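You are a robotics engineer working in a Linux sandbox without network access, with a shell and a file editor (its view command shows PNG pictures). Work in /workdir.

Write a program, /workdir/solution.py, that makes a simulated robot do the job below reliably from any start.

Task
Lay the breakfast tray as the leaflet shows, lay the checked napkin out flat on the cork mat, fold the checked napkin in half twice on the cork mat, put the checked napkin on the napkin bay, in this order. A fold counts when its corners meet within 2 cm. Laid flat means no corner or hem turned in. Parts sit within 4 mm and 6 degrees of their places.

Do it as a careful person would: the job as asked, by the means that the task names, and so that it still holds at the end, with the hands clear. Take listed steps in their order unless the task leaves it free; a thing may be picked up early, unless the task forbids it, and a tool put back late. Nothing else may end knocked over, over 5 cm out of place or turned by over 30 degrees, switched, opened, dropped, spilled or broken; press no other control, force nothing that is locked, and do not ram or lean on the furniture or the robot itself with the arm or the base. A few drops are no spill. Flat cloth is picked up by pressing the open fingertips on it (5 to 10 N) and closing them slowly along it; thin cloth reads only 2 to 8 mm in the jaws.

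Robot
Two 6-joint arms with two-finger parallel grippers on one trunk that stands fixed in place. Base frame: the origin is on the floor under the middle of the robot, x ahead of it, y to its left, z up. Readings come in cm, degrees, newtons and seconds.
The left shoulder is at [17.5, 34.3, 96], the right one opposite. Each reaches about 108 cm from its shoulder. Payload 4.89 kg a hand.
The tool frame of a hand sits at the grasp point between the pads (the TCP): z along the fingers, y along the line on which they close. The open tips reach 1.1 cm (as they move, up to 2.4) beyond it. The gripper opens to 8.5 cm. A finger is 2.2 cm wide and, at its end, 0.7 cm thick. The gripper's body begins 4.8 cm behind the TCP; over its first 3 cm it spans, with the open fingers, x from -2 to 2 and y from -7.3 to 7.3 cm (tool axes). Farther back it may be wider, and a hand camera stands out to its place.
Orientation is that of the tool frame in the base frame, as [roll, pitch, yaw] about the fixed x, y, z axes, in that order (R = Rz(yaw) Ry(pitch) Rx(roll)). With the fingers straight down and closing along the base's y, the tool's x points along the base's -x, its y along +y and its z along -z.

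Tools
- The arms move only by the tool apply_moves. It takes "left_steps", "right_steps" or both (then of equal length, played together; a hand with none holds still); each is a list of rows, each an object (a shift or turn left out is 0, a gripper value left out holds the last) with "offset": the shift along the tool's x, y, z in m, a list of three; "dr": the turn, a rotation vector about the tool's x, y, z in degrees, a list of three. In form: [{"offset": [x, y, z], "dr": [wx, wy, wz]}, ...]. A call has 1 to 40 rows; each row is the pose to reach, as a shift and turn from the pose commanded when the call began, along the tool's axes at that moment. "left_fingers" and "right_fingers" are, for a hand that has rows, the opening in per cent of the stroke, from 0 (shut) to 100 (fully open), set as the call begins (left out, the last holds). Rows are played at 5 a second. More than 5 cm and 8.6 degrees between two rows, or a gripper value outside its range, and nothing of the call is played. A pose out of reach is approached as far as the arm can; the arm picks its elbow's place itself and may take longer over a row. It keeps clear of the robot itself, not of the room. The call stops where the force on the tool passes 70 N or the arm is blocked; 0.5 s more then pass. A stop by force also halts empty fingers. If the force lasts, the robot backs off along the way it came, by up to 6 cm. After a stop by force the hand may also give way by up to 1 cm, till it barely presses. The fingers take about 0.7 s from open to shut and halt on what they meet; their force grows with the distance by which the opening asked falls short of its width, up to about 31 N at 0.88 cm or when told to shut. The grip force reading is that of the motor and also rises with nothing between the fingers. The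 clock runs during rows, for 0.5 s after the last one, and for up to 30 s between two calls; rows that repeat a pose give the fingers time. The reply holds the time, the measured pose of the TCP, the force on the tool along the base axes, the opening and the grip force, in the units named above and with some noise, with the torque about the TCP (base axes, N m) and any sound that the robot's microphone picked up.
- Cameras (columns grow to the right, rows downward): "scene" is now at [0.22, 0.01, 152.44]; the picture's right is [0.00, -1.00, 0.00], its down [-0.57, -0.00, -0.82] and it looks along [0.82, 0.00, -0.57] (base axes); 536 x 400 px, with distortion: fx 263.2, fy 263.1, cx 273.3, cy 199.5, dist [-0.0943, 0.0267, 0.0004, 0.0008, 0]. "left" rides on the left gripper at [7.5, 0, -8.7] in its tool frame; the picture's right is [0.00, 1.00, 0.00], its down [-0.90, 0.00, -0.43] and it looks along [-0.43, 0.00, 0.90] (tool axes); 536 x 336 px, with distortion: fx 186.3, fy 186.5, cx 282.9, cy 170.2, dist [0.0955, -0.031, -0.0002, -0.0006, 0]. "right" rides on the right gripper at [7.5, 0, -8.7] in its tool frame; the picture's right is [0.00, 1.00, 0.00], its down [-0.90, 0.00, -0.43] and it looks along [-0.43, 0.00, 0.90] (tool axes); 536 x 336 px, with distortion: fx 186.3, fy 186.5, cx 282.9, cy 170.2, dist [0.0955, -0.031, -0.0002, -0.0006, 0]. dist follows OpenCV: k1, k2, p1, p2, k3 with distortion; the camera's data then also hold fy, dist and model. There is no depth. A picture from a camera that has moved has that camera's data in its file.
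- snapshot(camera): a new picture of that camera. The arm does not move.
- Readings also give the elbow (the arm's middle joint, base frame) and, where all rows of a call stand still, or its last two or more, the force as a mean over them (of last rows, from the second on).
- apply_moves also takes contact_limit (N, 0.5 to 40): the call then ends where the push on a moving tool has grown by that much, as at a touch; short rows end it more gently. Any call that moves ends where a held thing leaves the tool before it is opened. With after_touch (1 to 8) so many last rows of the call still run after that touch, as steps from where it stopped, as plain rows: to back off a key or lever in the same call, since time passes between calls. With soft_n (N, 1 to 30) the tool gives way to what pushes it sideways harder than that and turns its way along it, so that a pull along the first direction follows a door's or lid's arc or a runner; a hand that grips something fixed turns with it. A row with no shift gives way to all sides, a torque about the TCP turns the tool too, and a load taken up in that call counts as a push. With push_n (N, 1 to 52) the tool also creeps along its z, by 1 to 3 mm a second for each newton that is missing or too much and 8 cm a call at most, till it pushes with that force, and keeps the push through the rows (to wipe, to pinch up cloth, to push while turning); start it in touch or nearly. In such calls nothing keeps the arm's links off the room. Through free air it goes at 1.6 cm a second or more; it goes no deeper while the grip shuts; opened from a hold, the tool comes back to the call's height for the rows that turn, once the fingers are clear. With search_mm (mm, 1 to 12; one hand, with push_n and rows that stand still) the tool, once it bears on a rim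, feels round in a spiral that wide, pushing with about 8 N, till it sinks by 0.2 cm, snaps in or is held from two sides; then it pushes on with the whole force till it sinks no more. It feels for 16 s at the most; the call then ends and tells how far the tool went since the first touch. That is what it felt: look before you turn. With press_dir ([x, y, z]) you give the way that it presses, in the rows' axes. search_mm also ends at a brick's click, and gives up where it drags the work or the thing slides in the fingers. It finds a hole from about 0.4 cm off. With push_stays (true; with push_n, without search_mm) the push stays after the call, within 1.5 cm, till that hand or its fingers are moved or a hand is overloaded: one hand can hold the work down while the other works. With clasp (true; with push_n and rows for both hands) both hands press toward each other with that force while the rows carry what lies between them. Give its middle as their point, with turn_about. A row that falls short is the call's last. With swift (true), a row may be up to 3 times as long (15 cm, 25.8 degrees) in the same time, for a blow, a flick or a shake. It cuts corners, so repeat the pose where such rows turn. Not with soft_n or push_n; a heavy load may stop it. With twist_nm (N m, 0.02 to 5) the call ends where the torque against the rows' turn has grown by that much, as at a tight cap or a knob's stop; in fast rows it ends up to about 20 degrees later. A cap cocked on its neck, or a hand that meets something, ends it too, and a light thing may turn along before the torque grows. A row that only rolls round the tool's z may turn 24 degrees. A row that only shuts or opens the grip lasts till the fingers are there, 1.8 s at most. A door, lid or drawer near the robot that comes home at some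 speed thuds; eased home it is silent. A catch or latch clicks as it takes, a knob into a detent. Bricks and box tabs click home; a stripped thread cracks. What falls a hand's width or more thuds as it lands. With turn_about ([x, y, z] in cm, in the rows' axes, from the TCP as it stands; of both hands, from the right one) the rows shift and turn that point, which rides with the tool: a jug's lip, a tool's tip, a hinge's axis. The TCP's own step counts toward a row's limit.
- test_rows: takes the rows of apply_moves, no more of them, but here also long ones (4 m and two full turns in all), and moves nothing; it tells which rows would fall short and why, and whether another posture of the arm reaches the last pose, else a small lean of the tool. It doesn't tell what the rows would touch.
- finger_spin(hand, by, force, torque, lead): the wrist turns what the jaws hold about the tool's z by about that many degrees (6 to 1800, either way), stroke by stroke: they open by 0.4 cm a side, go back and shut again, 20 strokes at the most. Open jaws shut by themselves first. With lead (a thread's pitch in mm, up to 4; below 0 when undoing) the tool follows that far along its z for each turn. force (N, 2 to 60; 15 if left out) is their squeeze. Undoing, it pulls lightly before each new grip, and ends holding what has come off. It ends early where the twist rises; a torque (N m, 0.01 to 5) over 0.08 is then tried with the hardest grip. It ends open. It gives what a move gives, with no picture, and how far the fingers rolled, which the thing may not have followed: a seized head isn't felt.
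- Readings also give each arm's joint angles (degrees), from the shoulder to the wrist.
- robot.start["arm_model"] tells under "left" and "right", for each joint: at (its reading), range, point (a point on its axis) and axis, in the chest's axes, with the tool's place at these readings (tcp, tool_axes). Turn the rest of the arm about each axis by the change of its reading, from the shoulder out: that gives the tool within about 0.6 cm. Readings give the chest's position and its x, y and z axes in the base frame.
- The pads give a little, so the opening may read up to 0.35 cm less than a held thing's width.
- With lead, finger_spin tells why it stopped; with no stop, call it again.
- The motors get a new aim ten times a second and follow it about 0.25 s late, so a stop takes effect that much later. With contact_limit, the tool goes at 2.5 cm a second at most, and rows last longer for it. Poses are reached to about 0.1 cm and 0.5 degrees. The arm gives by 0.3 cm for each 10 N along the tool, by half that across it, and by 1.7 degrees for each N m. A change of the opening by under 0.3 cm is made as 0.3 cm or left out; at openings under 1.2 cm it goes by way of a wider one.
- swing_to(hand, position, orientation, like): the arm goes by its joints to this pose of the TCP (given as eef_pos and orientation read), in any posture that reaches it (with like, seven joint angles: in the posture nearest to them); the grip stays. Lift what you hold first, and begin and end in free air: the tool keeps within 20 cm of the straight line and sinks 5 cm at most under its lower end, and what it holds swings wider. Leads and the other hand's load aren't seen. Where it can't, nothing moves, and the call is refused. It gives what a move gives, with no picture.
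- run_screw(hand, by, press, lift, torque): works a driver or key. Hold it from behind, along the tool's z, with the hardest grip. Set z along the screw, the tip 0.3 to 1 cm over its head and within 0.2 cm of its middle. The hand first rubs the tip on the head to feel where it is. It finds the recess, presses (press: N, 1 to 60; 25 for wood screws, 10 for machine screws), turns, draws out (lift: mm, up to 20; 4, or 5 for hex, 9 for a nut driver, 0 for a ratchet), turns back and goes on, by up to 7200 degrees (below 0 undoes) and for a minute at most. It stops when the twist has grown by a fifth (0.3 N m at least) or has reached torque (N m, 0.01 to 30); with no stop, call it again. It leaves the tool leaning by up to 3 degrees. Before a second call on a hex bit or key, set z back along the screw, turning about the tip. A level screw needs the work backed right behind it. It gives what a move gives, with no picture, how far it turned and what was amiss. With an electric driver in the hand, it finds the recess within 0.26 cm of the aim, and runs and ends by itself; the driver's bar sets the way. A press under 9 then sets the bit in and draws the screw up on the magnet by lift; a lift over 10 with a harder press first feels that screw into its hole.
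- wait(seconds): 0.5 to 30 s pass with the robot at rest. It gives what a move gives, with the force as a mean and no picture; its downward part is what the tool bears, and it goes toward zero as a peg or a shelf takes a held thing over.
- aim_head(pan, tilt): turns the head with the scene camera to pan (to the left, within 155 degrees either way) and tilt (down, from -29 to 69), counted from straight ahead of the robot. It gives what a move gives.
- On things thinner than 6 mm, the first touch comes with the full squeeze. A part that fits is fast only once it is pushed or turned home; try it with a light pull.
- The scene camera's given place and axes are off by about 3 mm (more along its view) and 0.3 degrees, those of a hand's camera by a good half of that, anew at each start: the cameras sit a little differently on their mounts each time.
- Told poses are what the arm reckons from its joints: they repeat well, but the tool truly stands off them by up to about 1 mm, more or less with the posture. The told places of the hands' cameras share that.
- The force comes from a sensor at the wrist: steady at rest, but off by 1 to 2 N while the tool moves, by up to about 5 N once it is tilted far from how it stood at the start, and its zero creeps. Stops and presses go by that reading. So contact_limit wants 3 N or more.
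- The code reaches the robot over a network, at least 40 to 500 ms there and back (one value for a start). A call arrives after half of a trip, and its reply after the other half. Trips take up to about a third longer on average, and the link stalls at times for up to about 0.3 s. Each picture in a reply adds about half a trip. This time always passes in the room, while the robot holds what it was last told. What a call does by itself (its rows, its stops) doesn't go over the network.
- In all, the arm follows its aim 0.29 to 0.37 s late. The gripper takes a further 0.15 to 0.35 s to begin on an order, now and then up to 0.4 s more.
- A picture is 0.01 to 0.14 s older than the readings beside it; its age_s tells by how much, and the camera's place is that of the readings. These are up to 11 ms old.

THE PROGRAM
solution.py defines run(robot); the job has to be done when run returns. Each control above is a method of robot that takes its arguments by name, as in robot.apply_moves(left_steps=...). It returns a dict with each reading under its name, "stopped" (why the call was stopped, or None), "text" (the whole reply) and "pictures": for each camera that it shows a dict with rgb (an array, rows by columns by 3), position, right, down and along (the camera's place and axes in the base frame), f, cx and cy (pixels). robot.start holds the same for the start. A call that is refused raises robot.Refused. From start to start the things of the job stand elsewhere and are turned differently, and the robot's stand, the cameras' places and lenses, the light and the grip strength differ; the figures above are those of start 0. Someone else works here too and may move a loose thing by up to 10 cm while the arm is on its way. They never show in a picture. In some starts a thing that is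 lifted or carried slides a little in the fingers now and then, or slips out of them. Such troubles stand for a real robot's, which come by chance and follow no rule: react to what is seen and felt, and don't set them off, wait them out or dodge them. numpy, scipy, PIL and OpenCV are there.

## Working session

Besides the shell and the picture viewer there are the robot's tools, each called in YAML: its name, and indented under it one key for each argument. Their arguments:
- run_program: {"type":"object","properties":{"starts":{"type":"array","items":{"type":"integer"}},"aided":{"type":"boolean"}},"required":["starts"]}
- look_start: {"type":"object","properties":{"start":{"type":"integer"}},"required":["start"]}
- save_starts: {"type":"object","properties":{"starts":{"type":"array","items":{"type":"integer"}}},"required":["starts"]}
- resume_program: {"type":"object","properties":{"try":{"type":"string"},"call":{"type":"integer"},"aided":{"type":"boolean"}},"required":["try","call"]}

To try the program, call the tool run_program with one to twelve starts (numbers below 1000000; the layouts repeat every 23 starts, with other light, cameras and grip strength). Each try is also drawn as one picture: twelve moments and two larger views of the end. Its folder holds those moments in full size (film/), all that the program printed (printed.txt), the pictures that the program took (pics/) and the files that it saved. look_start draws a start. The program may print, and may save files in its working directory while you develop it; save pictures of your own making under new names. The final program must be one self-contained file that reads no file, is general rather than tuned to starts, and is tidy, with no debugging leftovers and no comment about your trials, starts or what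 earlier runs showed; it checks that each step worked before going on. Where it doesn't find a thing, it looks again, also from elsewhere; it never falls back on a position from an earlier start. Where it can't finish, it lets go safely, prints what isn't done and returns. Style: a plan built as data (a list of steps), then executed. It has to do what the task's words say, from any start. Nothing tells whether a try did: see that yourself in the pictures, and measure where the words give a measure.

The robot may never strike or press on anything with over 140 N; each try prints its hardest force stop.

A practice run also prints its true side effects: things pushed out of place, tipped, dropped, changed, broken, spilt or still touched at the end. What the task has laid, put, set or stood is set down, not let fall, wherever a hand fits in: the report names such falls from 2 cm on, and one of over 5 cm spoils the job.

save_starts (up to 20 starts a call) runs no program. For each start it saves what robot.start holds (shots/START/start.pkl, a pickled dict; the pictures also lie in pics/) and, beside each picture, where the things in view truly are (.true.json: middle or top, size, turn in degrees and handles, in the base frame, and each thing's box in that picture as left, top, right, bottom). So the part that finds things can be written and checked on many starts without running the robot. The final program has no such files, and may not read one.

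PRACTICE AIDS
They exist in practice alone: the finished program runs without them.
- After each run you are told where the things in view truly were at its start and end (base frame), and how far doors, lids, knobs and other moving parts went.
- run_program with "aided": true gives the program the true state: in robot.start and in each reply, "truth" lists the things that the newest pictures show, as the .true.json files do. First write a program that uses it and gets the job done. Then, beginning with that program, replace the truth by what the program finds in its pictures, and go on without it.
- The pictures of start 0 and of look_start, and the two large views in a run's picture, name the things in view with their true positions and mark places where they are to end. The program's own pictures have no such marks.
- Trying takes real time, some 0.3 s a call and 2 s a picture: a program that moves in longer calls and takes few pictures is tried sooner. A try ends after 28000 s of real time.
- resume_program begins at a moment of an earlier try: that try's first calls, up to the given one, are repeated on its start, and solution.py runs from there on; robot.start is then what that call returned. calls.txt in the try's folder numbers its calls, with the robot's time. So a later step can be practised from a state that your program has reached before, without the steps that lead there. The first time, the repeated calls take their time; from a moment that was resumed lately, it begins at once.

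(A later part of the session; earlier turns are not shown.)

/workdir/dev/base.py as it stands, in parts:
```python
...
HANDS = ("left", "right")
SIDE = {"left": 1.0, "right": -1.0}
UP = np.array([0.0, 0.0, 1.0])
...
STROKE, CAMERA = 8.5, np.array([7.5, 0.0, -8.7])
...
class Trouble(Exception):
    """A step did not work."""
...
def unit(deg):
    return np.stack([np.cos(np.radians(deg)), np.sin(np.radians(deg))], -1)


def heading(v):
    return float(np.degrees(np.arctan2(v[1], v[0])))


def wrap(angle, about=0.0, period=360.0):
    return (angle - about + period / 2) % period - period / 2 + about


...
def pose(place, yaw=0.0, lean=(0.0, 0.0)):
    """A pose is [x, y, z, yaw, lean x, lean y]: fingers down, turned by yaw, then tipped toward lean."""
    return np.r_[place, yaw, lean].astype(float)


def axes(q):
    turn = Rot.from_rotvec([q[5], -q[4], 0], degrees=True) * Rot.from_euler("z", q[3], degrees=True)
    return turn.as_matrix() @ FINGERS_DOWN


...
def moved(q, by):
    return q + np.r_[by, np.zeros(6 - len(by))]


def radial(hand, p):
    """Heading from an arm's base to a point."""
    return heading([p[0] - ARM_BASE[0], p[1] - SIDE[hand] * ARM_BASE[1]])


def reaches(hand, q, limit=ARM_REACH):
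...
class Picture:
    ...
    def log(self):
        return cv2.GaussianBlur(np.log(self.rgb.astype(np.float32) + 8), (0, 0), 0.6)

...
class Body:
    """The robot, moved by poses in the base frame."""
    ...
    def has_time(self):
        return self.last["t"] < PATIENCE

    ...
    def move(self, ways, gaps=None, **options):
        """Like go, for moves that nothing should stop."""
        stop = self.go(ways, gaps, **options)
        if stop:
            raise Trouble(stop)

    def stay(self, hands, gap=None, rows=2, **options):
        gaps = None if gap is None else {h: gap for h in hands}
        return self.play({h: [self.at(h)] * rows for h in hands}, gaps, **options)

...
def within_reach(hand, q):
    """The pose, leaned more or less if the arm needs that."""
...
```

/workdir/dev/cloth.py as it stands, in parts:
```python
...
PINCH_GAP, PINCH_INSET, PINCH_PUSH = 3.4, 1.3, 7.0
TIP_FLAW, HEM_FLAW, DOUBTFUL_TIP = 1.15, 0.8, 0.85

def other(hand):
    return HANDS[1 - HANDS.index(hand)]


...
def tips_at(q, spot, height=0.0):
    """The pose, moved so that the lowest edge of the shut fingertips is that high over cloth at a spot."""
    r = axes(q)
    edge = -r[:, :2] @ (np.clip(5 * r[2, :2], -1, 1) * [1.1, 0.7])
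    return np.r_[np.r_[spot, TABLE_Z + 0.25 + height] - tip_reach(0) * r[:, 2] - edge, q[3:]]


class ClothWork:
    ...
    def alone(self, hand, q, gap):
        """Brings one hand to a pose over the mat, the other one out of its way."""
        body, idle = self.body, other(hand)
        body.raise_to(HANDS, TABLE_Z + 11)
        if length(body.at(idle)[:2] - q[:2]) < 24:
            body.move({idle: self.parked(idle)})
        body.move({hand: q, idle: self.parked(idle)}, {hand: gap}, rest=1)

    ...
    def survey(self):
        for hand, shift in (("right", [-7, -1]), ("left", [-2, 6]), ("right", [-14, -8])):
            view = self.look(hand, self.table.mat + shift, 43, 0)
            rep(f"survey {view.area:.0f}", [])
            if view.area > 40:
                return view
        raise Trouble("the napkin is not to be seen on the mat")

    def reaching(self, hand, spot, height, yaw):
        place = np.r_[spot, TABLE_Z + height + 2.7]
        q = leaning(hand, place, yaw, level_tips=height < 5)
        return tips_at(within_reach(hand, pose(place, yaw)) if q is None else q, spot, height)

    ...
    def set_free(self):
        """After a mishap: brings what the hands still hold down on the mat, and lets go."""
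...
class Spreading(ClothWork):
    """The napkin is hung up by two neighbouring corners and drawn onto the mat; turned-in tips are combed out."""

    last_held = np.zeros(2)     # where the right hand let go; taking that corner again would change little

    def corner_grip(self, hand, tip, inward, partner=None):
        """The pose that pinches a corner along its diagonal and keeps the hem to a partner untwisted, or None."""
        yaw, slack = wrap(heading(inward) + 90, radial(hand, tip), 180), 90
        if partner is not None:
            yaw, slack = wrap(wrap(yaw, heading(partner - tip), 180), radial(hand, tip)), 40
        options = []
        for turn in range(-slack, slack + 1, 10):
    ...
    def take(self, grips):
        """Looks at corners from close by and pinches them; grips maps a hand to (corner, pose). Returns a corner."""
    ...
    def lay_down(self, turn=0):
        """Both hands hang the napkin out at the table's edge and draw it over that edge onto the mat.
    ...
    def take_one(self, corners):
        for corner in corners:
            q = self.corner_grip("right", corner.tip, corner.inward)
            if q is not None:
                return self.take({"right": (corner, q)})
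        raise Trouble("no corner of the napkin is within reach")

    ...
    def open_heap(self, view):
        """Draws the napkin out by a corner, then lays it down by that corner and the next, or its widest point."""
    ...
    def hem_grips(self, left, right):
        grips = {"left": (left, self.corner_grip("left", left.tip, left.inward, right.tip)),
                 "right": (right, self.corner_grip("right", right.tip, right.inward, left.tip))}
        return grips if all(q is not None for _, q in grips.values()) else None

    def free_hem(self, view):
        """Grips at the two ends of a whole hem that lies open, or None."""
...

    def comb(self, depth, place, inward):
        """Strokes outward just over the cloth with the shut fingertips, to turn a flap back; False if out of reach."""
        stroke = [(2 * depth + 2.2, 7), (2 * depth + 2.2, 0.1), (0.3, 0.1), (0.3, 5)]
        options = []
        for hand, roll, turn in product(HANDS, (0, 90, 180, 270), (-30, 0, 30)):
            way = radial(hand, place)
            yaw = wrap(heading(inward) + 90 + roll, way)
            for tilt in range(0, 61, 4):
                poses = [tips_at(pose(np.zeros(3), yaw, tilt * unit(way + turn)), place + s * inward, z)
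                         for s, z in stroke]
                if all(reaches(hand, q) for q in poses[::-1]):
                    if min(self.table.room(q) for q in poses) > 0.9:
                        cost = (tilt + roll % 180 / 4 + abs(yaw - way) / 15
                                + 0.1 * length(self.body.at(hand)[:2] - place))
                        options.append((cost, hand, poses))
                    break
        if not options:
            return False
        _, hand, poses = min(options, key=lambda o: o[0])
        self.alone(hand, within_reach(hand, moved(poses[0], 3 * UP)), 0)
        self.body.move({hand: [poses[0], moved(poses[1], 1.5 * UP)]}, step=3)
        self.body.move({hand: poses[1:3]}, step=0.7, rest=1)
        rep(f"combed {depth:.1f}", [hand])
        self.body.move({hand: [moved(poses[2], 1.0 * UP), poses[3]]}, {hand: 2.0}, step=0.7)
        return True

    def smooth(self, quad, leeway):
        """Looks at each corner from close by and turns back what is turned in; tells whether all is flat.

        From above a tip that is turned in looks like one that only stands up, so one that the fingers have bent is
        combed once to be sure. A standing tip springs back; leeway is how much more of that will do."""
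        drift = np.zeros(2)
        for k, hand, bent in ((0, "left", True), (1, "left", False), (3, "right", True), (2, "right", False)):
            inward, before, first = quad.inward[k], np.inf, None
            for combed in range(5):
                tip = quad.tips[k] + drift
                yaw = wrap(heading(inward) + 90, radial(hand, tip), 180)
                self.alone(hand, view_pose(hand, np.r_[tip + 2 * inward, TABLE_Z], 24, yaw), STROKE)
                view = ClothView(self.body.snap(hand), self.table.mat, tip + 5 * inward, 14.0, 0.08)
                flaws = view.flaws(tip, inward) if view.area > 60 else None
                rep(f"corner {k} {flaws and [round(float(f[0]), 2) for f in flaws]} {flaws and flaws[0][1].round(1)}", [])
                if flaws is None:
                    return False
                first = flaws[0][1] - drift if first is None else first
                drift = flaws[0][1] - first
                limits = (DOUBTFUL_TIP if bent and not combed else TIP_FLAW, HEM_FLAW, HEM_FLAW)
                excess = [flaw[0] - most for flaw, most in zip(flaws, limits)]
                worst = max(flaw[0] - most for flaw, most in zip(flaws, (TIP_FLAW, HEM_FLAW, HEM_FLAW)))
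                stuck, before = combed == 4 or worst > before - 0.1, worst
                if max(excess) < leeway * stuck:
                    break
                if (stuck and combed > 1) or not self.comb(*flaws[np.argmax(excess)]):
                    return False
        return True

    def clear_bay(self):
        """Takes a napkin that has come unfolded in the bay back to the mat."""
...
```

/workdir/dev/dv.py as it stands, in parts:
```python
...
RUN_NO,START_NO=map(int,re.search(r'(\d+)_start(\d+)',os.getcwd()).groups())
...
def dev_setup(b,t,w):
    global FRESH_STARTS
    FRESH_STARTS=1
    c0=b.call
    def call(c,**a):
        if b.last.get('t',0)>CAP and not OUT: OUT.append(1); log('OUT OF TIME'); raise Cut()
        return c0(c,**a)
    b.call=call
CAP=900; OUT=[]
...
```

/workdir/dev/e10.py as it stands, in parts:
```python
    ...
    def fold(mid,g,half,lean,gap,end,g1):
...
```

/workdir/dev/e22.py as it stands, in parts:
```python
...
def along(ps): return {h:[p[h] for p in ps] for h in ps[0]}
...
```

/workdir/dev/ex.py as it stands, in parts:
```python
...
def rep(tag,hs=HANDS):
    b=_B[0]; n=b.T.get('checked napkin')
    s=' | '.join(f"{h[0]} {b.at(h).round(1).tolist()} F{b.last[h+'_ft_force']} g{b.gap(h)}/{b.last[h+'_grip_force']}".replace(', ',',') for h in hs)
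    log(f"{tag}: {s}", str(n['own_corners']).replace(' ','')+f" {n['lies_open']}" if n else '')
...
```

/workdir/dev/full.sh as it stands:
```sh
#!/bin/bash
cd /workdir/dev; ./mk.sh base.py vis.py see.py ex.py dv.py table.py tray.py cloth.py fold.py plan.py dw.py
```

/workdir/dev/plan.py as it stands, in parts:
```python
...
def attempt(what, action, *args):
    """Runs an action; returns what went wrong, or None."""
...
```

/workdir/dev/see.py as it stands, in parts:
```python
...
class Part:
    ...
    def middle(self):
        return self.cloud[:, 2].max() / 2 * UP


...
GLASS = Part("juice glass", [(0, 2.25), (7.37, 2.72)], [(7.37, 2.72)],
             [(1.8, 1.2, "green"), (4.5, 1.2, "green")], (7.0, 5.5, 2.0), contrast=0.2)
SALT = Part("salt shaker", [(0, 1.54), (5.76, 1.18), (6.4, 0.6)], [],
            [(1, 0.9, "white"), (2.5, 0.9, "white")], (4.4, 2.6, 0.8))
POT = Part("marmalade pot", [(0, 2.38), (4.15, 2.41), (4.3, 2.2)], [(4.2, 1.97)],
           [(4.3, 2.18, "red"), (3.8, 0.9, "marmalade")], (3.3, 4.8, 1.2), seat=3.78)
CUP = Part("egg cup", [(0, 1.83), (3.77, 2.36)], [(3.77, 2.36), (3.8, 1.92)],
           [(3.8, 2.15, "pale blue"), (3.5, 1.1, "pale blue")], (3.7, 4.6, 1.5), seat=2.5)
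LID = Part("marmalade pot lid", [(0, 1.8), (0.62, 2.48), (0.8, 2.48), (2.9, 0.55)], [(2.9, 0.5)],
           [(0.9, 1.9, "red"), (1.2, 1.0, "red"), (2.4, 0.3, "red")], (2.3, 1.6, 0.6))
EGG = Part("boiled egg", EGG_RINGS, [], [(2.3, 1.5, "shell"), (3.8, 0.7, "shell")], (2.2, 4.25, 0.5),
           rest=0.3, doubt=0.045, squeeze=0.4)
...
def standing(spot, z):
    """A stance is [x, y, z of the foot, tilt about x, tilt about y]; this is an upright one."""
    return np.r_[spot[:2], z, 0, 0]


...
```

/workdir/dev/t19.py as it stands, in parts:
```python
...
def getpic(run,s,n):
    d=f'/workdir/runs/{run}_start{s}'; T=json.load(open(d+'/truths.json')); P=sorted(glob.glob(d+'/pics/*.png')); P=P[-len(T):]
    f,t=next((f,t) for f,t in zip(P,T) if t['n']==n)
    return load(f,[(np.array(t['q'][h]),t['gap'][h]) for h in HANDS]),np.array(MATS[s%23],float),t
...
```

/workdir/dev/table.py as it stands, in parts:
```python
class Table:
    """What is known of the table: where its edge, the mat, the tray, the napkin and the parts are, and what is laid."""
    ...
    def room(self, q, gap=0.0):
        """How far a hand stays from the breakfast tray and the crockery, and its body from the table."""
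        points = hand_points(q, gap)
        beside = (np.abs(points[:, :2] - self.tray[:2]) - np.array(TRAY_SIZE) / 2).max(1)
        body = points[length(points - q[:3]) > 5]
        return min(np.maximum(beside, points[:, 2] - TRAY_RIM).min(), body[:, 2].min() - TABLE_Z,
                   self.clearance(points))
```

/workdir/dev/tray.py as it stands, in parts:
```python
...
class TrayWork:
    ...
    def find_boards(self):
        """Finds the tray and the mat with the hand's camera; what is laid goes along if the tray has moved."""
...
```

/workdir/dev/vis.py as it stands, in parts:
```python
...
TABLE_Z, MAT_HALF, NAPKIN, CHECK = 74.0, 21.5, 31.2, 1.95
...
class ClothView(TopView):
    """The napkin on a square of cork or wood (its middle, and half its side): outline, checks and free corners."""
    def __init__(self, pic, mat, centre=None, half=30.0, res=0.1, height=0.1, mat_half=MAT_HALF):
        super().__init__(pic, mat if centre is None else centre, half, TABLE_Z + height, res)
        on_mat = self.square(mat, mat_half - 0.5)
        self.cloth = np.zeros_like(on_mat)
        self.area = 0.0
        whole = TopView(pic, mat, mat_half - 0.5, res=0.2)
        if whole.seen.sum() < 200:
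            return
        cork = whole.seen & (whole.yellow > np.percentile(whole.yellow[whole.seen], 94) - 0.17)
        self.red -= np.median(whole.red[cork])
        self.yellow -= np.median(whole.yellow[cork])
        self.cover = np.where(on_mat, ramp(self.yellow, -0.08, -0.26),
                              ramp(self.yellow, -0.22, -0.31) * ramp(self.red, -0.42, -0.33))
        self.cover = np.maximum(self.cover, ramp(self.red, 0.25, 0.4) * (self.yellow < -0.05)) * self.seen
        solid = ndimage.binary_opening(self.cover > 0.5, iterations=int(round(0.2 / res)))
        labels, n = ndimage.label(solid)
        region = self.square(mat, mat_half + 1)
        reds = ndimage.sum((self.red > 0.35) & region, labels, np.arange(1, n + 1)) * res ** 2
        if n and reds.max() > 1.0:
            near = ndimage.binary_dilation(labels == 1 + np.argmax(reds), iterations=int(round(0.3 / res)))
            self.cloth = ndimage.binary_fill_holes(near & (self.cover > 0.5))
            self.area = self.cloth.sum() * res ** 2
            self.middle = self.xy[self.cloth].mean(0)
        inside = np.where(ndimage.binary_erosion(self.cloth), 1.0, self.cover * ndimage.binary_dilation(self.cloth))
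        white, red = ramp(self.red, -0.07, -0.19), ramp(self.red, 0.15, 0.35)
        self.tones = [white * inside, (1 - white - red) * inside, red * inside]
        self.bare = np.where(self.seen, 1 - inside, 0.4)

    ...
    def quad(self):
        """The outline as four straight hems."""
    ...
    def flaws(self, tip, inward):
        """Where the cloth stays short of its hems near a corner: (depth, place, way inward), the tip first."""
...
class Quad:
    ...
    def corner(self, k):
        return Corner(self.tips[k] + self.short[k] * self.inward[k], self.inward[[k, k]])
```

```bash
cd /workdir/dev; for f in base vis see table tray cloth fold plan; do cp $f.py bk052_$f.py; done; cat > t23.py <<'E'
import sys; sys.argv.append('x')
exec(open('/workdir/dev/t19.py').read())
import re
for s in range(288,300):
    L=open(f'/workdir/runs/052_start{s}/log.txt').read()
    for n in re.findall(r'c(\d+)\] END',L):
        pic,mat,t=getpic('052',s,int(n)); bay=mat+[-8.4,34.5]
        v=ClothView(pic,bay,bay,16.0,height=1.1,mat_half=10.3); print(s,round(v.area),v.quad().sides.round(1),end=' | ')
print()
E
python3 t23.py
python3 - <<'E'
F='base.py vis.py see.py table.py tray.py cloth.py fold.py plan.py'.split()
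def sub(a,b):
    hits=[f for f in F if a in open(f).read()]
    assert len(hits)==1,(a,hits)
    s=open(hits[0]).read(); assert s.count(a)==1,a; open(hits[0],'w').write(s.replace(a,b))
sub('np.percentile(whole.yellow[whole.seen], 94) - 0.17','np.percentile(whole.yellow[whole.seen], 99.3) - 0.2')
s=open('cloth.py').read()
a=s.index('    def comb('); b=s.index('    def smooth(')
s=s[:a]+'''    def hold_down(self, hand, spot):
        """Presses the open fingertips on the cloth, and leaves them so."""
        q = self.reaching(hand, spot, 0, radial(hand, spot))
        self.body.move({hand: moved(q, 5 * UP)}, {hand: STROKE})
        self.body.move({hand: moved(q, 0.8 * axes(q)[:, 2])}, step=2, rest=1)
        self.body.stay([hand], rows=4, push_n=8, push_stays=True)
        rep("held", [hand])

    def comb(self, depth, place, inward, middle):
        """Strokes outward over the cloth with the shut fingertips, to turn a flap back; False if out of reach.

        If the hand of that side can do the stroke, the other one keeps the napkin from going along."""
        body, own, options = self.body, "left" if place[1] > middle[1] else "right", []
        stroke = [(2 * depth + 2.2, 7), (2 * depth + 2.2, COMB_HEIGHT), (0.3, COMB_HEIGHT), (0.3, 5)]
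        for hand, roll, turn in product(HANDS, (0, 90, 180, 270), (-30, 0, 30)):
            way = radial(hand, place)
            yaw = wrap(heading(inward) + 90 + roll, way)
            for tilt in range(0, 61, 4):
                poses = [tips_at(pose(np.zeros(3), yaw, tilt * unit(way + turn)), place + s * inward, z)
                         for s, z in stroke]
                if all(reaches(hand, q) for q in poses[::-1]):
                    if min(self.table.room(q) for q in poses) > 0.9:
                        options.append((tilt + roll % 180 / 4 + abs(yaw - way) / 15 + 40 * (hand != own), hand, poses))
                    break
        if not options:
            return False
        _, hand, poses = min(options, key=lambda o: o[0])
        self.alone(hand, within_reach(hand, moved(poses[0], 3 * UP)), 0)
        if hand == own:
            self.hold_down(other(hand), middle + [2 * np.sign(middle[0] - place[0]) - 3, -9 * SIDE[hand]])
        body.move({hand: [poses[0], moved(poses[1], 1.5 * UP)]}, step=3)
        body.move({hand: poses[1:3]}, step=0.7, rest=1)
        rep(f"combed {depth:.1f}", [hand])
        body.move({hand: [moved(poses[2], 1.0 * UP), poses[3]]}, {hand: 2.0}, step=0.7)
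        return True

'''+s[b:]
open('cloth.py','w').write(s)
sub('not self.comb(*flaws[np.argmax(excess)]):','not self.comb(*flaws[np.argmax(excess)], quad.middle + drift):')
sub('TIP_FLAW, HEM_FLAW, DOUBTFUL_TIP = 1.15, 0.8, 0.85','TIP_FLAW, HEM_FLAW, DOUBTFUL_TIP, COMB_HEIGHT = 1.15, 0.8, 0.85, 0.1')
sub('''            if q is not None:
                return self.take({"right": (corner, q)})''','''            if q is not None:
                self.last_held = corner.tip
                return self.take({"right": (corner, q)})''')
sub('''    last_held = np.zeros(2)     # where the right hand let go; taking that corner again would change little''','''    last_held = np.zeros(2)     # the right hand's last corner; taking it again would change little''')
E
python3 t23.py; sed -n '/    def spread/,$p' cloth.py
```

```text
288 255 [15.6 15.5 16.1 16.3] | 289 268 [16.  15.7 16.2 16.8] | 292 252 [15.5 15.6 15.8 16.1] | 293 259 [15.7 15.8 16.4 16. ] | 294 273 [16.1 15.5 16.4 16.8] | 295 258 [15.8 15.7 16.1 16. ] | 296 253 [15.5 15.7 15.9 15.8] | 297 259 [15.5 15.7 16.7 15.8] | 298 264 [16.  15.7 16.2 16. ] | 299 260 [15.7 15.9 16.2 16.2] | 
288 260 [15.6 15.4 16.3 16.4] | 289 269 [16.  15.7 16.2 16.9] | 292 257 [15.4 15.6 15.9 16.2] | 293 261 [15.7 15.9 16.4 16. ] | 294 274 [16.1 15.6 16.5 16.9] | 295 259 [15.8 15.7 16.1 16. ] | 296 254 [15.5 15.7 15.9 15.8] | 297 260 [15.4 15.7 16.9 15.9] | 298 265 [16.1 15.7 16.1 16. ] | 299 260 [15.7 15.7 16.3 16.4] | 
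    def spread(self):
        if self.table.napkin is not None:
            self.clear_bay()
        by_hem, leeway = False, 0.1
        while self.body.has_time():
            view = self.survey()
            quad = view.quad() if view.area > 0.87 * NAPKIN ** 2 else None
            log("quad", *((quad.tips, quad.sides, quad.short) if quad else ()))
            try:
                if quad and quad.sides.min() > NAPKIN - 1.6 and np.abs(quad.tips - self.table.mat).max() < MAT_HALF:
                    if self.smooth(quad, leeway):
                        return
                    quad, leeway = self.survey().quad(), min(0.5, leeway + 0.15)
                grips = None
                if quad:
                    grips = self.hem_grips(quad.corner(1), quad.corner(2))
                elif not by_hem:
                    grips = self.free_hem(view)
                by_hem = False
                if grips:
                    self.take(grips)
                    if not self.lay_down():
                        raise Trouble("the hands did not hold one hem")
                    by_hem = True
                else:
                    self.open_heap(view)
            except Trouble as trouble:
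                print(f"laying the napkin out anew: {trouble}")
                log("TROUBLE", str(trouble))
                self.set_free()
        raise Trouble("the napkin does not come to lie flat")
```

```bash
cd /workdir/dev; python3 - <<'E'
s=open('cloth.py').read()
a=s.index('    def spread(self):')
s=s[:a]+'''    def lay_by_hem(self, grips):
        self.take(grips)
        if not self.lay_down():
            raise Trouble("the hands did not hold one hem")

    def spread(self):
        """Lays the napkin down again and again till it is flat; a way that has just failed is not repeated."""
        if self.table.napkin is not None:
            self.clear_bay()
        tried_hem, failed, leeway = False, False, 0.1
        while self.body.has_time():
            view = self.survey()
            quad = view.quad() if view.area > 0.87 * NAPKIN ** 2 else None
            log("quad", *((quad.tips, quad.sides, quad.short) if quad else ()))
            whole = quad and quad.sides.min() > NAPKIN - 1.6 and np.abs(quad.tips - self.table.mat).max() < MAT_HALF
            try:
                if whole and not failed:
                    tried_hem = False
                    if self.smooth(quad, leeway):
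                        return
                    view, leeway = self.survey(), min(0.5, leeway + 0.15)
                    quad = view.quad()
                if quad and not (tried_hem and failed):
                    grips = self.hem_grips(quad.corner(1), quad.corner(2))
                else:
                    grips = None if tried_hem else self.free_hem(view)
                tried_hem, failed = bool(grips), False
                if grips:
                    self.lay_by_hem(grips)
                else:
                    self.open_heap(view)
            except Trouble as trouble:
                print(f"laying the napkin out anew: {trouble}")
                log("TROUBLE", str(trouble))
                failed = True
                self.set_free()
        raise Trouble("the napkin does not come to lie flat")
'''
open('cloth.py','w').write(s)
E
cat > x2.py <<'E'

# experiment: spread several times
def run(robot):
    body, table = Body(robot), Table()
    w = {kind: kind(body, table) for kind in (TrayWork, Spreading, Folding)}
    dev_setup(body, table, w)
    global CAP, COMB_HEIGHT; CAP=480; COMB_HEIGHT=(0.1,-0.1)[START_NO%2]
    try:
        w[TrayWork].find_boards()
        M=table.mat
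        for part,off,z in ((GLASS,(14.25,39.3),74.6),(SALT,(14.6,29.25),74.6),(CUP,(5.65,39.5),74.6),(POT,(6.05,29.5),74.6),(LID,(6.05,29.5),78.4),(EGG,(5.65,39.5),77.1)):
            table.stances[part]=standing(M+off,z)
        S=w[Spreading]
        for k in range(5):
            if attempt("spread", S.spread): break
            rep("DONE lay the napkin out flat", [])
            q=S.survey().quad(); g=S.hem_grips(q.corner(1),q.corner(2))
            if g is None or attempt("relay", S.lay_by_hem, g): S.set_free()
    except Cut: print('cut')
E
./mk.sh base.py vis.py see.py ex.py dv.py table.py tray.py cloth.py fold.py plan.py x2.py
cat > t24.py <<'E'
import os
os.environ['MODS']='base vis see table cloth'
exec(open('/workdir/dev/ut.py').read())
log=rep=lambda *a:0
class B:
    def at(s,h): return pose([50,0,90])
for M in ([85,-7],[85,-12],[85,-17],[85,-2],[85,3],[90,-12]):
    M=np.array(M,float); t=Table(); t.mat=M; t.tray=np.r_[M+[0,34.5],0]
    for part,off,z in ((GLASS,(14.25,39.3),74.6),(SALT,(14.6,29.25),74.6),(CUP,(5.65,39.5),74.6),(POT,(6.05,29.5),74.6),(LID,(6.05,29.5),78.4),(EGG,(5.65,39.5),77.1)):
        t.stances[part]=standing(M+off,z)
    S=Spreading(B(),t); mid=M+[-2.5,-2.5]
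    for k,d in enumerate(([1,1],[-1,1],[-1,-1],[1,-1])):
        d=np.array(d); out=[]
        class Stop(Exception): pass
        def alone(h,q,g): out.append((h,q.round().tolist()))
        def hd(h,spot): out.append((h,S.reaching(h,spot,0,radial(h,spot)).round().tolist())); raise Stop
        S.alone=alone; S.hold_down=hd; S.body.move=lambda *a,**k:0
        try: r=S.comb(1.5,mid+15.6*d,-d/2**.5,mid)
        except Stop: r='held'
        print(M,k,r,out)
E
python3 t24.py
```

```text
[85. -7.] 0 held [('left', [94.0, 2.0, 87.0, -45.0, 15.0, -19.0]), ('right', [78.0, -18.0, 77.0, 18.0, 0.0, 0.0])]
[85. -7.] 1 held [('left', [71.0, 2.0, 87.0, 45.0, 0.0, 0.0]), ('right', [82.0, -18.0, 77.0, 17.0, 0.0, 0.0])]
[85. -7.] 2 held [('right', [71.0, -21.0, 87.0, -45.0, 0.0, 0.0]), ('left', [82.0, -0.0, 77.0, -29.0, 0.0, -0.0])]
[85. -7.] 3 held [('right', [95.0, -21.0, 87.0, 45.0, 8.0, 1.0]), ('left', [78.0, -0.0, 77.0, -31.0, 0.0, -0.0])]
[ 85. -12.] 0 held [('left', [94.0, -2.0, 87.0, -45.0, 26.0, -11.0]), ('right', [78.0, -24.0, 77.0, 15.0, 0.0, 0.0])]
[ 85. -12.] 1 held [('left', [71.0, -3.0, 87.0, 45.0, 0.0, 0.0]), ('right', [82.0, -24.0, 77.0, 14.0, 0.0, 0.0])]
[ 85. -12.] 2 held [('right', [71.0, -26.0, 87.0, -45.0, 0.0, 0.0]), ('left', [82.0, -6.0, 77.0, -32.0, 0.0, -0.0])]
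[ 85. -12.] 3 held [('right', [95.0, -26.0, 87.0, 45.0, 7.0, -3.0]), ('left', [78.0, -6.0, 77.0, -34.0, 0.0, -0.0])]
[ 85. -17.] 0 held [('left', [94.0, -7.0, 87.0, -45.0, 32.0, -16.0]), ('right', [78.0, -28.0, 77.0, 11.0, 0.0, 0.0])]
[ 85. -17.] 1 held [('left', [71.0, -8.0, 87.0, 45.0, 0.0, 0.0]), ('right', [82.0, -28.0, 77.0, 10.0, 0.0, 0.0])]
[ 85. -17.] 2 held [('right', [71.0, -31.0, 87.0, -45.0, 0.0, 0.0]), ('left', [82.0, -11.0, 77.0, -35.0, 2.0, -1.0])]
[ 85. -17.] 3 held [('right', [95.0, -31.0, 87.0, 45.0, 4.0, 0.0]), ('left', [78.0, -10.0, 77.0, -36.0, 0.0, -0.0])]
[85. -2.] 0 held [('left', [95.0, 7.0, 87.0, -45.0, 13.0, -15.0]), ('right', [78.0, -14.0, 77.0, 22.0, 0.0, 0.0])]
[85. -2.] 1 held [('left', [71.0, 7.0, 87.0, 45.0, 0.0, 0.0]), ('right', [82.0, -14.0, 77.0, 21.0, 0.0, 0.0])]
[85. -2.] 2 held [('right', [71.0, -16.0, 87.0, -45.0, 0.0, 0.0]), ('left', [82.0, 4.0, 77.0, -26.0, 0.0, -0.0])]
[85. -2.] 3 held [('right', [95.0, -16.0, 87.0, 45.0, 11.0, -3.0]), ('left', [78.0, 4.0, 77.0, -28.0, 0.0, -0.0])]
[85.  3.] 0 held [('left', [95.0, 12.0, 87.0, -45.0, 11.0, -11.0]), ('right', [78.0, -8.0, 77.0, 25.0, 0.0, 0.0])]
[85.  3.] 1 held [('left', [71.0, 12.0, 87.0, 45.0, 0.0, 0.0]), ('right', [82.0, -8.0, 77.0, 24.0, 0.0, 0.0])]
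[85.  3.] 2 held [('right', [71.0, -11.0, 87.0, -45.0, 0.0, 0.0]), ('left', [82.0, 10.0, 77.0, -23.0, 0.0, -0.0])]
[85.  3.] 3 held [('right', [95.0, -11.0, 87.0, 45.0, 16.0, -4.0]), ('left', [78.0, 10.0, 77.0, -24.0, 0.0, -0.0])]
[ 90. -12.] 0 held [('left', [99.0, -2.0, 87.0, -45.0, 41.0, -17.0]), ('right', [82.0, -24.0, 77.0, 14.0, 0.0, 0.0])]
[ 90. -12.] 1 held [('left', [76.0, -3.0, 87.0, 45.0, 0.0, 0.0]), ('right', [86.0, -24.0, 77.0, 13.0, 0.0, 0.0])]
[ 90. -12.] 2 held [('right', [76.0, -26.0, 87.0, -45.0, 0.0, 0.0]), ('left', [87.0, -6.0, 77.0, -31.0, 5.0, -3.0])]
[ 90. -12.] 3 held [('right', [100.0, -26.0, 87.0, 45.0, 20.0, 2.0]), ('left', [82.0, -6.0, 77.0, -32.0, 0.0, -0.0])]
```

run_program:
  starts: [300,301,302,303,304,305,306,307,308,309,314,317]
  aided: true

```text
start 300: the program ran to its end; ended at 481 s after 225 calls; force stops 0; side effects: none; picture: runs/053_start300/film.png
truly, at the start (base frame, cm): juice glass middle [98.3, 45.7, 78.2], turned -14.0 degrees; salt shaker middle [91.9, 40.6, 77.6], turned -14.0 degrees; marmalade pot middle [88.2, 48.5, 76.6], turned -14.0 degrees; egg cup middle [78.4, 51.2, 76.3], turned -14.0 degrees; marmalade pot lid middle [78.3, 43.9, 75.8], turned 48.0 degrees; boiled egg middle [70.3, 47.1, 77.5], turned -14.0 degrees; checked napkin middle [89.4, -8.8, 75.8], its own corners [[84.2, -9.1, 74.1], [95.1, -15.8, 74.4], [87.2, -9.2, 78.3], [81.5, 0.1, 74.1]], 17% lying open; cork mat top [85.0, -12.0, 74.0], turned -90.0 degrees; napkin bay top [76.6, 22.5, 74.6], turned -90.0 degrees; breakfast tray middle [85.0, 22.5, 74.9], turned -90.0 degrees; crockery tray middle [84.6, 46.6, 75.0], turned -104.0 degrees
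truly, at the end (base frame, cm): checked napkin middle [83.8, -14.2, 74.2], its own corners [[68.5, 0.9, 74.1], [97.1, -0.5, 75.7], [98.9, -27.6, 75.2], [69.0, -29.6, 74.1]], 95% lying open; cork mat top [85.0, -12.0, 74.0], turned -90.0 degrees; napkin bay top [76.6, 22.5, 74.6], turned -90.0 degrees; breakfast tray middle [85.0, 22.5, 74.9], turned -90.0 degrees; breakfast leaflet middle [122.2, 21.2, 87.3], turned -100.0 degrees
relay: the napkin is not in the fingers
cut

start 301: the program ran to its end; ended at 481 s after 227 calls; force stops 0; side effects: none; picture: runs/053_start301/film.png
truly, at the start (base frame, cm): juice glass middle [98.3, 52.0, 78.2], turned -5.0 degrees; salt shaker middle [92.7, 46.0, 77.6], turned -5.0 degrees; marmalade pot middle [87.9, 53.2, 76.6], turned -5.0 degrees; egg cup middle [77.7, 54.4, 76.3], turned -5.0 degrees; marmalade pot lid middle [78.9, 47.3, 75.8], turned 166.0 degrees; boiled egg middle [70.4, 49.1, 77.5], turned -5.0 degrees; checked napkin middle [81.3, -11.5, 76.0], its own corners [[75.5, -8.2, 74.1], [80.9, -20.1, 74.2], [77.2, -13.6, 78.2], [76.3, 0.2, 74.1]], 20% lying open; napkin bay top [76.6, 27.5, 74.6], turned -90.0 degrees; breakfast tray middle [85.0, 27.5, 74.9], turned -90.0 degrees
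truly, at the end (base frame, cm): salt shaker middle [92.7, 46.0, 77.6], turned -5.0 degrees; marmalade pot middle [87.9, 53.2, 76.6], turned -5.0 degrees; marmalade pot lid middle [78.9, 47.3, 75.8], turned 166.0 degrees; checked napkin middle [83.0, -8.2, 74.1], its own corners [[66.6, -23.3, 74.5], [68.6, 7.9, 74.1], [99.7, 6.7, 74.9], [96.2, -21.8, 74.9]], 97% lying open; cork mat top [85.0, -7.0, 74.0], turned -90.0 degrees; napkin bay top [76.6, 27.5, 74.6], turned -90.0 degrees; breakfast tray middle [85.0, 27.5, 74.9], turned -90.0 degrees
cut

start 302: the program ran to its end; ended at 484 s after 208 calls; force stops 0; side effects: none; picture: runs/053_start302/film.png
truly, at the start (base frame, cm): juice glass middle [98.2, 40.7, 78.2], turned -2.0 degrees; salt shaker middle [93.0, 34.4, 77.6], turned -2.0 degrees; marmalade pot middle [87.7, 41.2, 76.6], turned -2.0 degrees; egg cup middle [80.7, 43.5, 76.3], turned 34.0 degrees; marmalade pot lid middle [82.0, 35.5, 75.8], turned -2.0 degrees; boiled egg middle [70.5, 36.1, 77.5], turned -2.0 degrees; checked napkin middle [89.6, -21.3, 76.0], its own corners [[84.6, -18.4, 74.1], [87.0, -31.7, 74.3], [88.9, -22.5, 81.1], [93.2, -10.5, 74.1]], 19% lying open; cork mat top [85.0, -17.0, 74.0], turned -90.0 degrees; napkin bay top [76.6, 17.5, 74.6], turned -90.0 degrees; breakfast tray middle [85.0, 17.5, 74.9], turned -90.0 degrees; crockery tray middle [84.6, 38.6, 75.0], turned -92.0 degrees
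truly, at the end (base frame, cm): checked napkin middle [82.5, -19.4, 74.1], its own corners [[67.0, -4.1, 74.1], [67.2, -35.3, 74.1], [98.2, -34.6, 75.0], [97.7, -4.1, 75.5]], 99% lying open; cork mat top [85.0, -17.0, 74.0], turned -90.0 degrees; napkin bay top [76.6, 17.5, 74.6], turned -90.0 degrees; breakfast tray middle [85.0, 17.5, 74.9], turned -90.0 degrees
cut

start 303: the program ran to its end; ended at 482 s after 199 calls; force stops 0; side effects: bt napkin is still touched; picture: runs/053_start303/film.png
truly, at the start (base frame, cm): juice glass middle [98.1, 48.2, 78.2], turned 1.0 degrees; salt shaker middle [93.2, 41.6, 77.6], turned 1.0 degrees; marmalade pot middle [87.6, 48.2, 76.6], turned 1.0 degrees; egg cup middle [77.4, 48.4, 76.3], turned 1.0 degrees; marmalade pot lid middle [82.2, 42.2, 75.8], turned 1.0 degrees; boiled egg middle [70.7, 42.3, 77.5], turned 1.0 degrees; checked napkin middle [82.1, -15.5, 75.8], its own corners [[75.9, -15.2, 74.1], [84.4, -24.1, 74.2], [94.5, -18.2, 74.1], [78.9, -3.4, 74.1]], 26% lying open; cork mat top [85.0, -12.0, 74.0], turned -90.0 degrees; napkin bay top [76.6, 22.5, 74.6], turned -90.0 degrees
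truly, at the end (base frame, cm): juice glass middle [98.1, 48.2, 78.2], turned 1.0 degrees; checked napkin middle [82.3, -13.7, 74.2], its own corners [[67.9, 1.9, 74.4], [66.7, -29.6, 74.1], [98.0, -27.7, 74.1], [96.4, 0.5, 75.6]], 92% lying open; cork mat top [85.0, -12.0, 74.0], turned -90.0 degrees; breakfast tray middle [85.0, 22.5, 74.9], turned -90.0 degrees; breakfast leaflet middle [121.8, 23.5, 87.3], turned -93.0 degrees
cut

start 304: the program ran to its end; ended at 481 s after 205 calls; force stops 0; side effects: bt napkin is still touched; picture: runs/053_start304/film.png
truly, at the start (base frame, cm): juice glass middle [98.1, 51.6, 78.2], turned -3.0 degrees; salt shaker middle [92.7, 45.4, 77.6], turned -3.0 degrees; marmalade pot middle [87.6, 52.5, 76.6], turned -3.0 degrees; egg cup middle [77.4, 53.4, 76.3], turned -3.0 degrees; marmalade pot lid middle [82.2, 45.7, 75.9], turned -32.0 degrees; boiled egg middle [70.3, 47.8, 77.5], turned -4.0 degrees; checked napkin middle [86.0, -9.3, 76.0], its own corners [[79.9, -6.3, 74.1], [86.5, -18.1, 74.2], [86.1, -10.1, 80.0], [81.4, 2.1, 74.1]], 20% lying open; cork mat top [85.0, -7.0, 74.0], turned -90.0 degrees; napkin bay top [76.6, 27.5, 74.6], turned -90.0 degrees; crockery tray middle [84.4, 49.9, 75.0], turned -94.0 degrees; breakfast tray middle [85.0, 27.5, 74.9], turned -90.0 degrees
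truly, at the end (base frame, cm): marmalade pot middle [87.6, 52.5, 76.6], turned -3.0 degrees; egg cup middle [77.4, 53.4, 76.3], turned -3.0 degrees; marmalade pot lid middle [82.2, 45.7, 75.9], turned -32.0 degrees; boiled egg middle [70.3, 47.8, 77.5], turned -4.0 degrees; checked napkin middle [83.5, -7.7, 74.2], its own corners [[66.8, -21.5, 74.1], [70.0, 9.5, 74.1], [99.7, 5.8, 75.1], [96.1, -22.7, 74.9]], 96% lying open; cork mat top [85.0, -7.0, 74.0], turned -90.0 degrees; breakfast tray middle [85.0, 27.5, 74.9], turned -90.0 degrees; breakfast leaflet middle [119.4, 17.6, 87.3], turned -96.0 degrees; address label middle [93.5, 9.5, 34.5], turned -90.0 degrees
cut

start 305: the program ran to its end; ended at 481 s after 196 calls; force stops 0; side effects: bt napkin is still touched; picture: runs/053_start305/film.png
truly, at the start (base frame, cm): juice glass middle [102.6, 48.8, 78.2], turned 6.0 degrees; salt shaker middle [98.3, 41.8, 77.6], turned 6.0 degrees; marmalade pot middle [92.1, 47.9, 76.6], turned 6.0 degrees; egg cup middle [82.0, 47.1, 76.3], turned 6.0 degrees; marmalade pot lid middle [87.3, 41.4, 75.8], turned 6.0 degrees; boiled egg middle [75.8, 40.4, 77.5], turned 6.0 degrees; checked napkin middle [87.2, -10.1, 75.9], its own corners [[80.8, -7.4, 74.1], [88.0, -18.9, 74.3], [84.6, -14.7, 78.1], [81.0, 1.2, 74.1]], 20% lying open; napkin bay top [81.6, 22.5, 74.6], turned -90.0 degrees
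truly, at the end (base frame, cm): checked napkin middle [90.0, -10.8, 74.2], its own corners [[77.5, 1.9, 75.2], [76.5, -24.0, 75.2], [104.7, -24.2, 75.2], [105.6, 4.5, 74.1]], 92% lying open; cork mat top [90.0, -12.0, 74.0], turned -90.0 degrees; breakfast tray middle [90.0, 22.5, 74.9], turned -90.0 degrees
cut

start 306: the program ran to its end; ended at 486 s after 227 calls; force stops 0; side effects: none; picture: runs/053_start306/film.png
truly, at the start (base frame, cm): juice glass middle [100.3, 40.7, 78.2], turned -10.0 degrees; salt shaker middle [94.3, 35.2, 77.6], turned -10.0 degrees; marmalade pot middle [90.0, 42.7, 76.6], turned -10.0 degrees; egg cup middle [80.0, 44.8, 76.3], turned -10.0 degrees; marmalade pot lid middle [83.6, 37.9, 75.8], turned -10.0 degrees; boiled egg middle [72.3, 40.0, 77.5], turned -10.0 degrees; checked napkin middle [92.3, -18.9, 76.2], its own corners [[86.8, -18.8, 74.1], [96.8, -26.9, 74.4], [91.0, -24.7, 77.2], [86.3, -8.1, 74.1]], 18% lying open; cork mat top [85.0, -17.0, 74.0], turned -90.0 degrees; napkin bay top [76.6, 17.5, 74.6], turned -90.0 degrees
truly, at the end (base frame, cm): egg cup middle [80.0, 44.8, 76.3], turned -10.0 degrees; marmalade pot lid middle [83.6, 37.9, 75.8], turned -10.0 degrees; checked napkin middle [83.0, -18.8, 74.1], its own corners [[66.3, -33.2, 74.1], [69.0, -2.8, 74.1], [99.3, -4.7, 74.6], [97.2, -34.6, 75.5]], 98% lying open; cork mat top [85.0, -17.0, 74.0], turned -90.0 degrees; napkin bay top [76.6, 17.5, 74.6], turned -90.0 degrees; breakfast tray middle [85.0, 17.5, 74.9], turned -90.0 degrees
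cut

start 307: the program ran to its end; ended at 481 s after 204 calls; force stops 0; side effects: bt napkin is still touched; picture: runs/053_start307/film.png
truly, at the start (base frame, cm): juice glass middle [98.4, 44.1, 78.2], turned -2.0 degrees; salt shaker middle [93.2, 37.8, 77.6], turned -2.0 degrees; marmalade pot middle [87.9, 44.7, 76.6], turned -2.0 degrees; egg cup middle [77.7, 45.3, 76.3], turned -2.0 degrees; marmalade pot lid middle [77.6, 38.3, 75.8], turned -101.0 degrees; boiled egg middle [70.8, 39.5, 77.5], turned -2.0 degrees; checked napkin middle [91.2, -9.9, 76.0], its own corners [[84.8, -6.7, 74.1], [91.5, -18.5, 74.2], [102.7, -15.4, 74.1], [87.1, 2.2, 74.1]], 26% lying open; cork mat top [85.0, -12.0, 74.0], turned -90.0 degrees; napkin bay top [76.6, 22.5, 74.6], turned -90.0 degrees; crockery tray middle [84.8, 42.1, 75.0], turned -92.0 degrees; breakfast tray middle [85.0, 22.5, 74.9], turned -90.0 degrees
truly, at the end (base frame, cm): juice glass middle [98.4, 44.1, 78.2], turned -2.0 degrees; salt shaker middle [93.2, 37.8, 77.6], turned -2.0 degrees; marmalade pot middle [87.9, 44.7, 76.6], turned -2.0 degrees; egg cup middle [77.7, 45.3, 76.3], turned -2.0 degrees; marmalade pot lid middle [77.6, 38.3, 75.8], turned -101.0 degrees; boiled egg middle [70.8, 39.5, 77.5], turned -2.0 degrees; checked napkin middle [55.2, -14.9, 92.5], its own corners [[54.1, -31.0, 78.0], [54.4, -0.6, 76.1], [55.9, 0.1, 106.2], [55.8, -27.9, 106.2]], 13% lying open; cork mat top [85.0, -12.0, 74.0], turned -90.0 degrees; napkin bay top [76.6, 22.5, 74.6], turned -90.0 degrees
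laying the napkin out anew: stopped in row 3 (right hand): the held thing left the tool; the commanded pose is now the measured one
cut

start 308: the program ran to its end; ended at 481 s after 241 calls; force stops 0; side effects: bt napkin is still touched; picture: runs/053_start308/film.png
truly, at the start (base frame, cm): juice glass middle [97.6, 51.4, 78.2], turned -13.0 degrees; salt shaker middle [91.2, 46.2, 77.6], turned -13.0 degrees; marmalade pot middle [87.4, 54.0, 76.6], turned -13.0 degrees; egg cup middle [79.3, 56.4, 76.3], turned -4.0 degrees; marmalade pot lid middle [80.7, 49.5, 75.8], turned -13.0 degrees; boiled egg middle [69.6, 52.4, 77.5], turned -13.0 degrees; checked napkin middle [83.7, 0.1, 76.0], its own corners [[78.2, 2.0, 74.1], [83.0, -9.4, 74.3], [80.9, -2.1, 79.2], [81.6, 12.4, 74.1]], 18% lying open; cork mat top [85.0, -7.0, 74.0], turned -90.0 degrees; napkin bay top [76.6, 27.5, 74.6], turned -90.0 degrees; breakfast tray middle [85.0, 27.5, 74.9], turned -90.0 degrees; crockery tray middle [83.9, 52.1, 75.0], turned -103.0 degrees
truly, at the end (base frame, cm): boiled egg middle [69.6, 52.4, 77.5], turned -13.0 degrees; checked napkin middle [81.6, -10.5, 74.1], its own corners [[66.5, -26.0, 74.1], [65.8, 4.6, 74.1], [96.8, 4.9, 75.0], [95.7, -23.6, 75.1]], 99% lying open; cork mat top [85.0, -7.0, 74.0], turned -90.0 degrees; napkin bay top [76.6, 27.5, 74.6], turned -90.0 degrees; breakfast tray middle [85.0, 27.5, 74.9], turned -90.0 degrees
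cut

start 309: the program ran to its end; ended at 481 s after 237 calls; force stops 0; side effects: none; picture: runs/053_start309/film.png
truly, at the start (base frame, cm): juice glass middle [97.9, 51.8, 78.2], turned -2.0 degrees; salt shaker middle [92.7, 45.5, 77.6], turned -2.0 degrees; marmalade pot middle [87.4, 52.3, 76.6], turned -2.0 degrees; egg cup middle [79.7, 54.7, 76.3], turned -128.0 degrees; marmalade pot lid middle [81.7, 46.6, 75.8], turned -2.0 degrees; boiled egg middle [70.2, 47.2, 77.5], turned -2.0 degrees; checked napkin middle [81.5, -1.9, 76.1], its own corners [[76.6, 2.0, 74.1], [81.9, -10.4, 74.2], [79.0, -3.0, 79.6], [78.6, 9.5, 74.1]], 17% lying open; cork mat top [85.0, -7.0, 74.0], turned -90.0 degrees; napkin bay top [76.6, 27.5, 74.6], turned -90.0 degrees
truly, at the end (base frame, cm): marmalade pot middle [87.4, 52.3, 76.6], turned -2.0 degrees; egg cup middle [79.7, 54.7, 76.3], turned -128.0 degrees; marmalade pot lid middle [81.7, 46.6, 75.8], turned -2.0 degrees; boiled egg middle [70.2, 47.2, 77.5], turned -2.0 degrees; checked napkin middle [82.4, -10.7, 74.1], its own corners [[98.2, -24.6, 75.1], [97.5, 5.3, 74.4], [66.3, 4.5, 74.4], [67.2, -26.9, 74.1]], 98% lying open; cork mat top [85.0, -7.0, 74.0], turned -90.0 degrees; napkin bay top [76.6, 27.5, 74.6], turned -90.0 degrees; breakfast tray middle [85.0, 27.5, 74.9], turned -90.0 degrees; crockery tray middle [84.3, 49.7, 75.0], turned -92.0 degrees
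cut

start 314: the program ran to its end; ended at 484 s after 220 calls; force stops 0; side effects: none; picture: runs/053_start314/film.png
truly, at the start (base frame, cm): juice glass middle [103.3, 46.8, 78.2], turned -6.0 degrees; salt shaker middle [97.7, 40.8, 77.6], turned -6.0 degrees; marmalade pot middle [92.9, 48.1, 76.6], turned -6.0 degrees; egg cup middle [86.2, 50.8, 76.3], turned -64.0 degrees; marmalade pot lid middle [86.8, 42.7, 75.8], turned -6.0 degrees; boiled egg middle [75.4, 44.1, 77.5], turned -6.0 degrees; checked napkin middle [84.9, -15.3, 75.9], its own corners [[78.8, -13.3, 74.1], [86.0, -24.9, 74.3], [79.8, -18.8, 78.5], [82.1, -2.4, 74.1]], 19% lying open; cork mat top [90.0, -12.0, 74.0], turned -90.0 degrees; napkin bay top [81.6, 22.5, 74.6], turned -90.0 degrees
truly, at the end (base frame, cm): checked napkin middle [87.9, -14.0, 74.1], its own corners [[72.4, 1.4, 74.1], [73.0, -29.2, 74.6], [103.5, -28.9, 74.5], [102.8, 0.8, 75.6]], 97% lying open; cork mat top [90.0, -12.0, 74.0], turned -90.0 degrees; napkin bay top [81.6, 22.5, 74.6], turned -90.0 degrees; breakfast tray middle [90.0, 22.5, 74.9], turned -90.0 degrees
laying the napkin out anew: stopped in row 21 (right hand): the held thing left the tool; the commanded pose is now the measured one
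cut

start 317: the program ran to its end; ended at 480 s after 235 calls; force stops 0; side effects: none; picture: runs/053_start317/film.png
truly, at the start (base frame, cm): juice glass middle [98.9, 60.7, 78.2], turned 2.0 degrees; salt shaker middle [94.2, 54.0, 77.6], turned 2.0 degrees; marmalade pot middle [88.4, 60.4, 76.6], turned 2.0 degrees; egg cup middle [78.2, 60.3, 76.3], turned 2.0 degrees; marmalade pot lid middle [83.2, 54.3, 75.8], turned 2.0 degrees; boiled egg middle [71.7, 54.0, 77.5], turned 2.0 degrees; checked napkin middle [82.7, 4.1, 75.8], its own corners [[78.1, 8.1, 74.3], [84.1, -4.2, 74.3], [79.5, 1.4, 78.1], [77.2, 15.2, 74.1]], 19% lying open; napkin bay top [76.6, 37.5, 74.6], turned -90.0 degrees; breakfast tray middle [85.0, 37.5, 74.9], turned -90.0 degrees; crockery tray middle [85.5, 57.6, 75.0], turned -88.0 degrees
truly, at the end (base frame, cm): checked napkin middle [82.6, 0.9, 74.1], its own corners [[66.6, -14.5, 74.1], [67.5, 17.1, 74.1], [97.5, 15.5, 75.3], [96.3, -12.9, 75.4]], 99% lying open; cork mat top [85.0, 3.0, 74.0], turned -90.0 degrees; breakfast tray middle [85.0, 37.5, 74.9], turned -90.0 degrees; breakfast leaflet middle [120.2, 35.3, 87.3], turned -94.0 degrees
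cut
```

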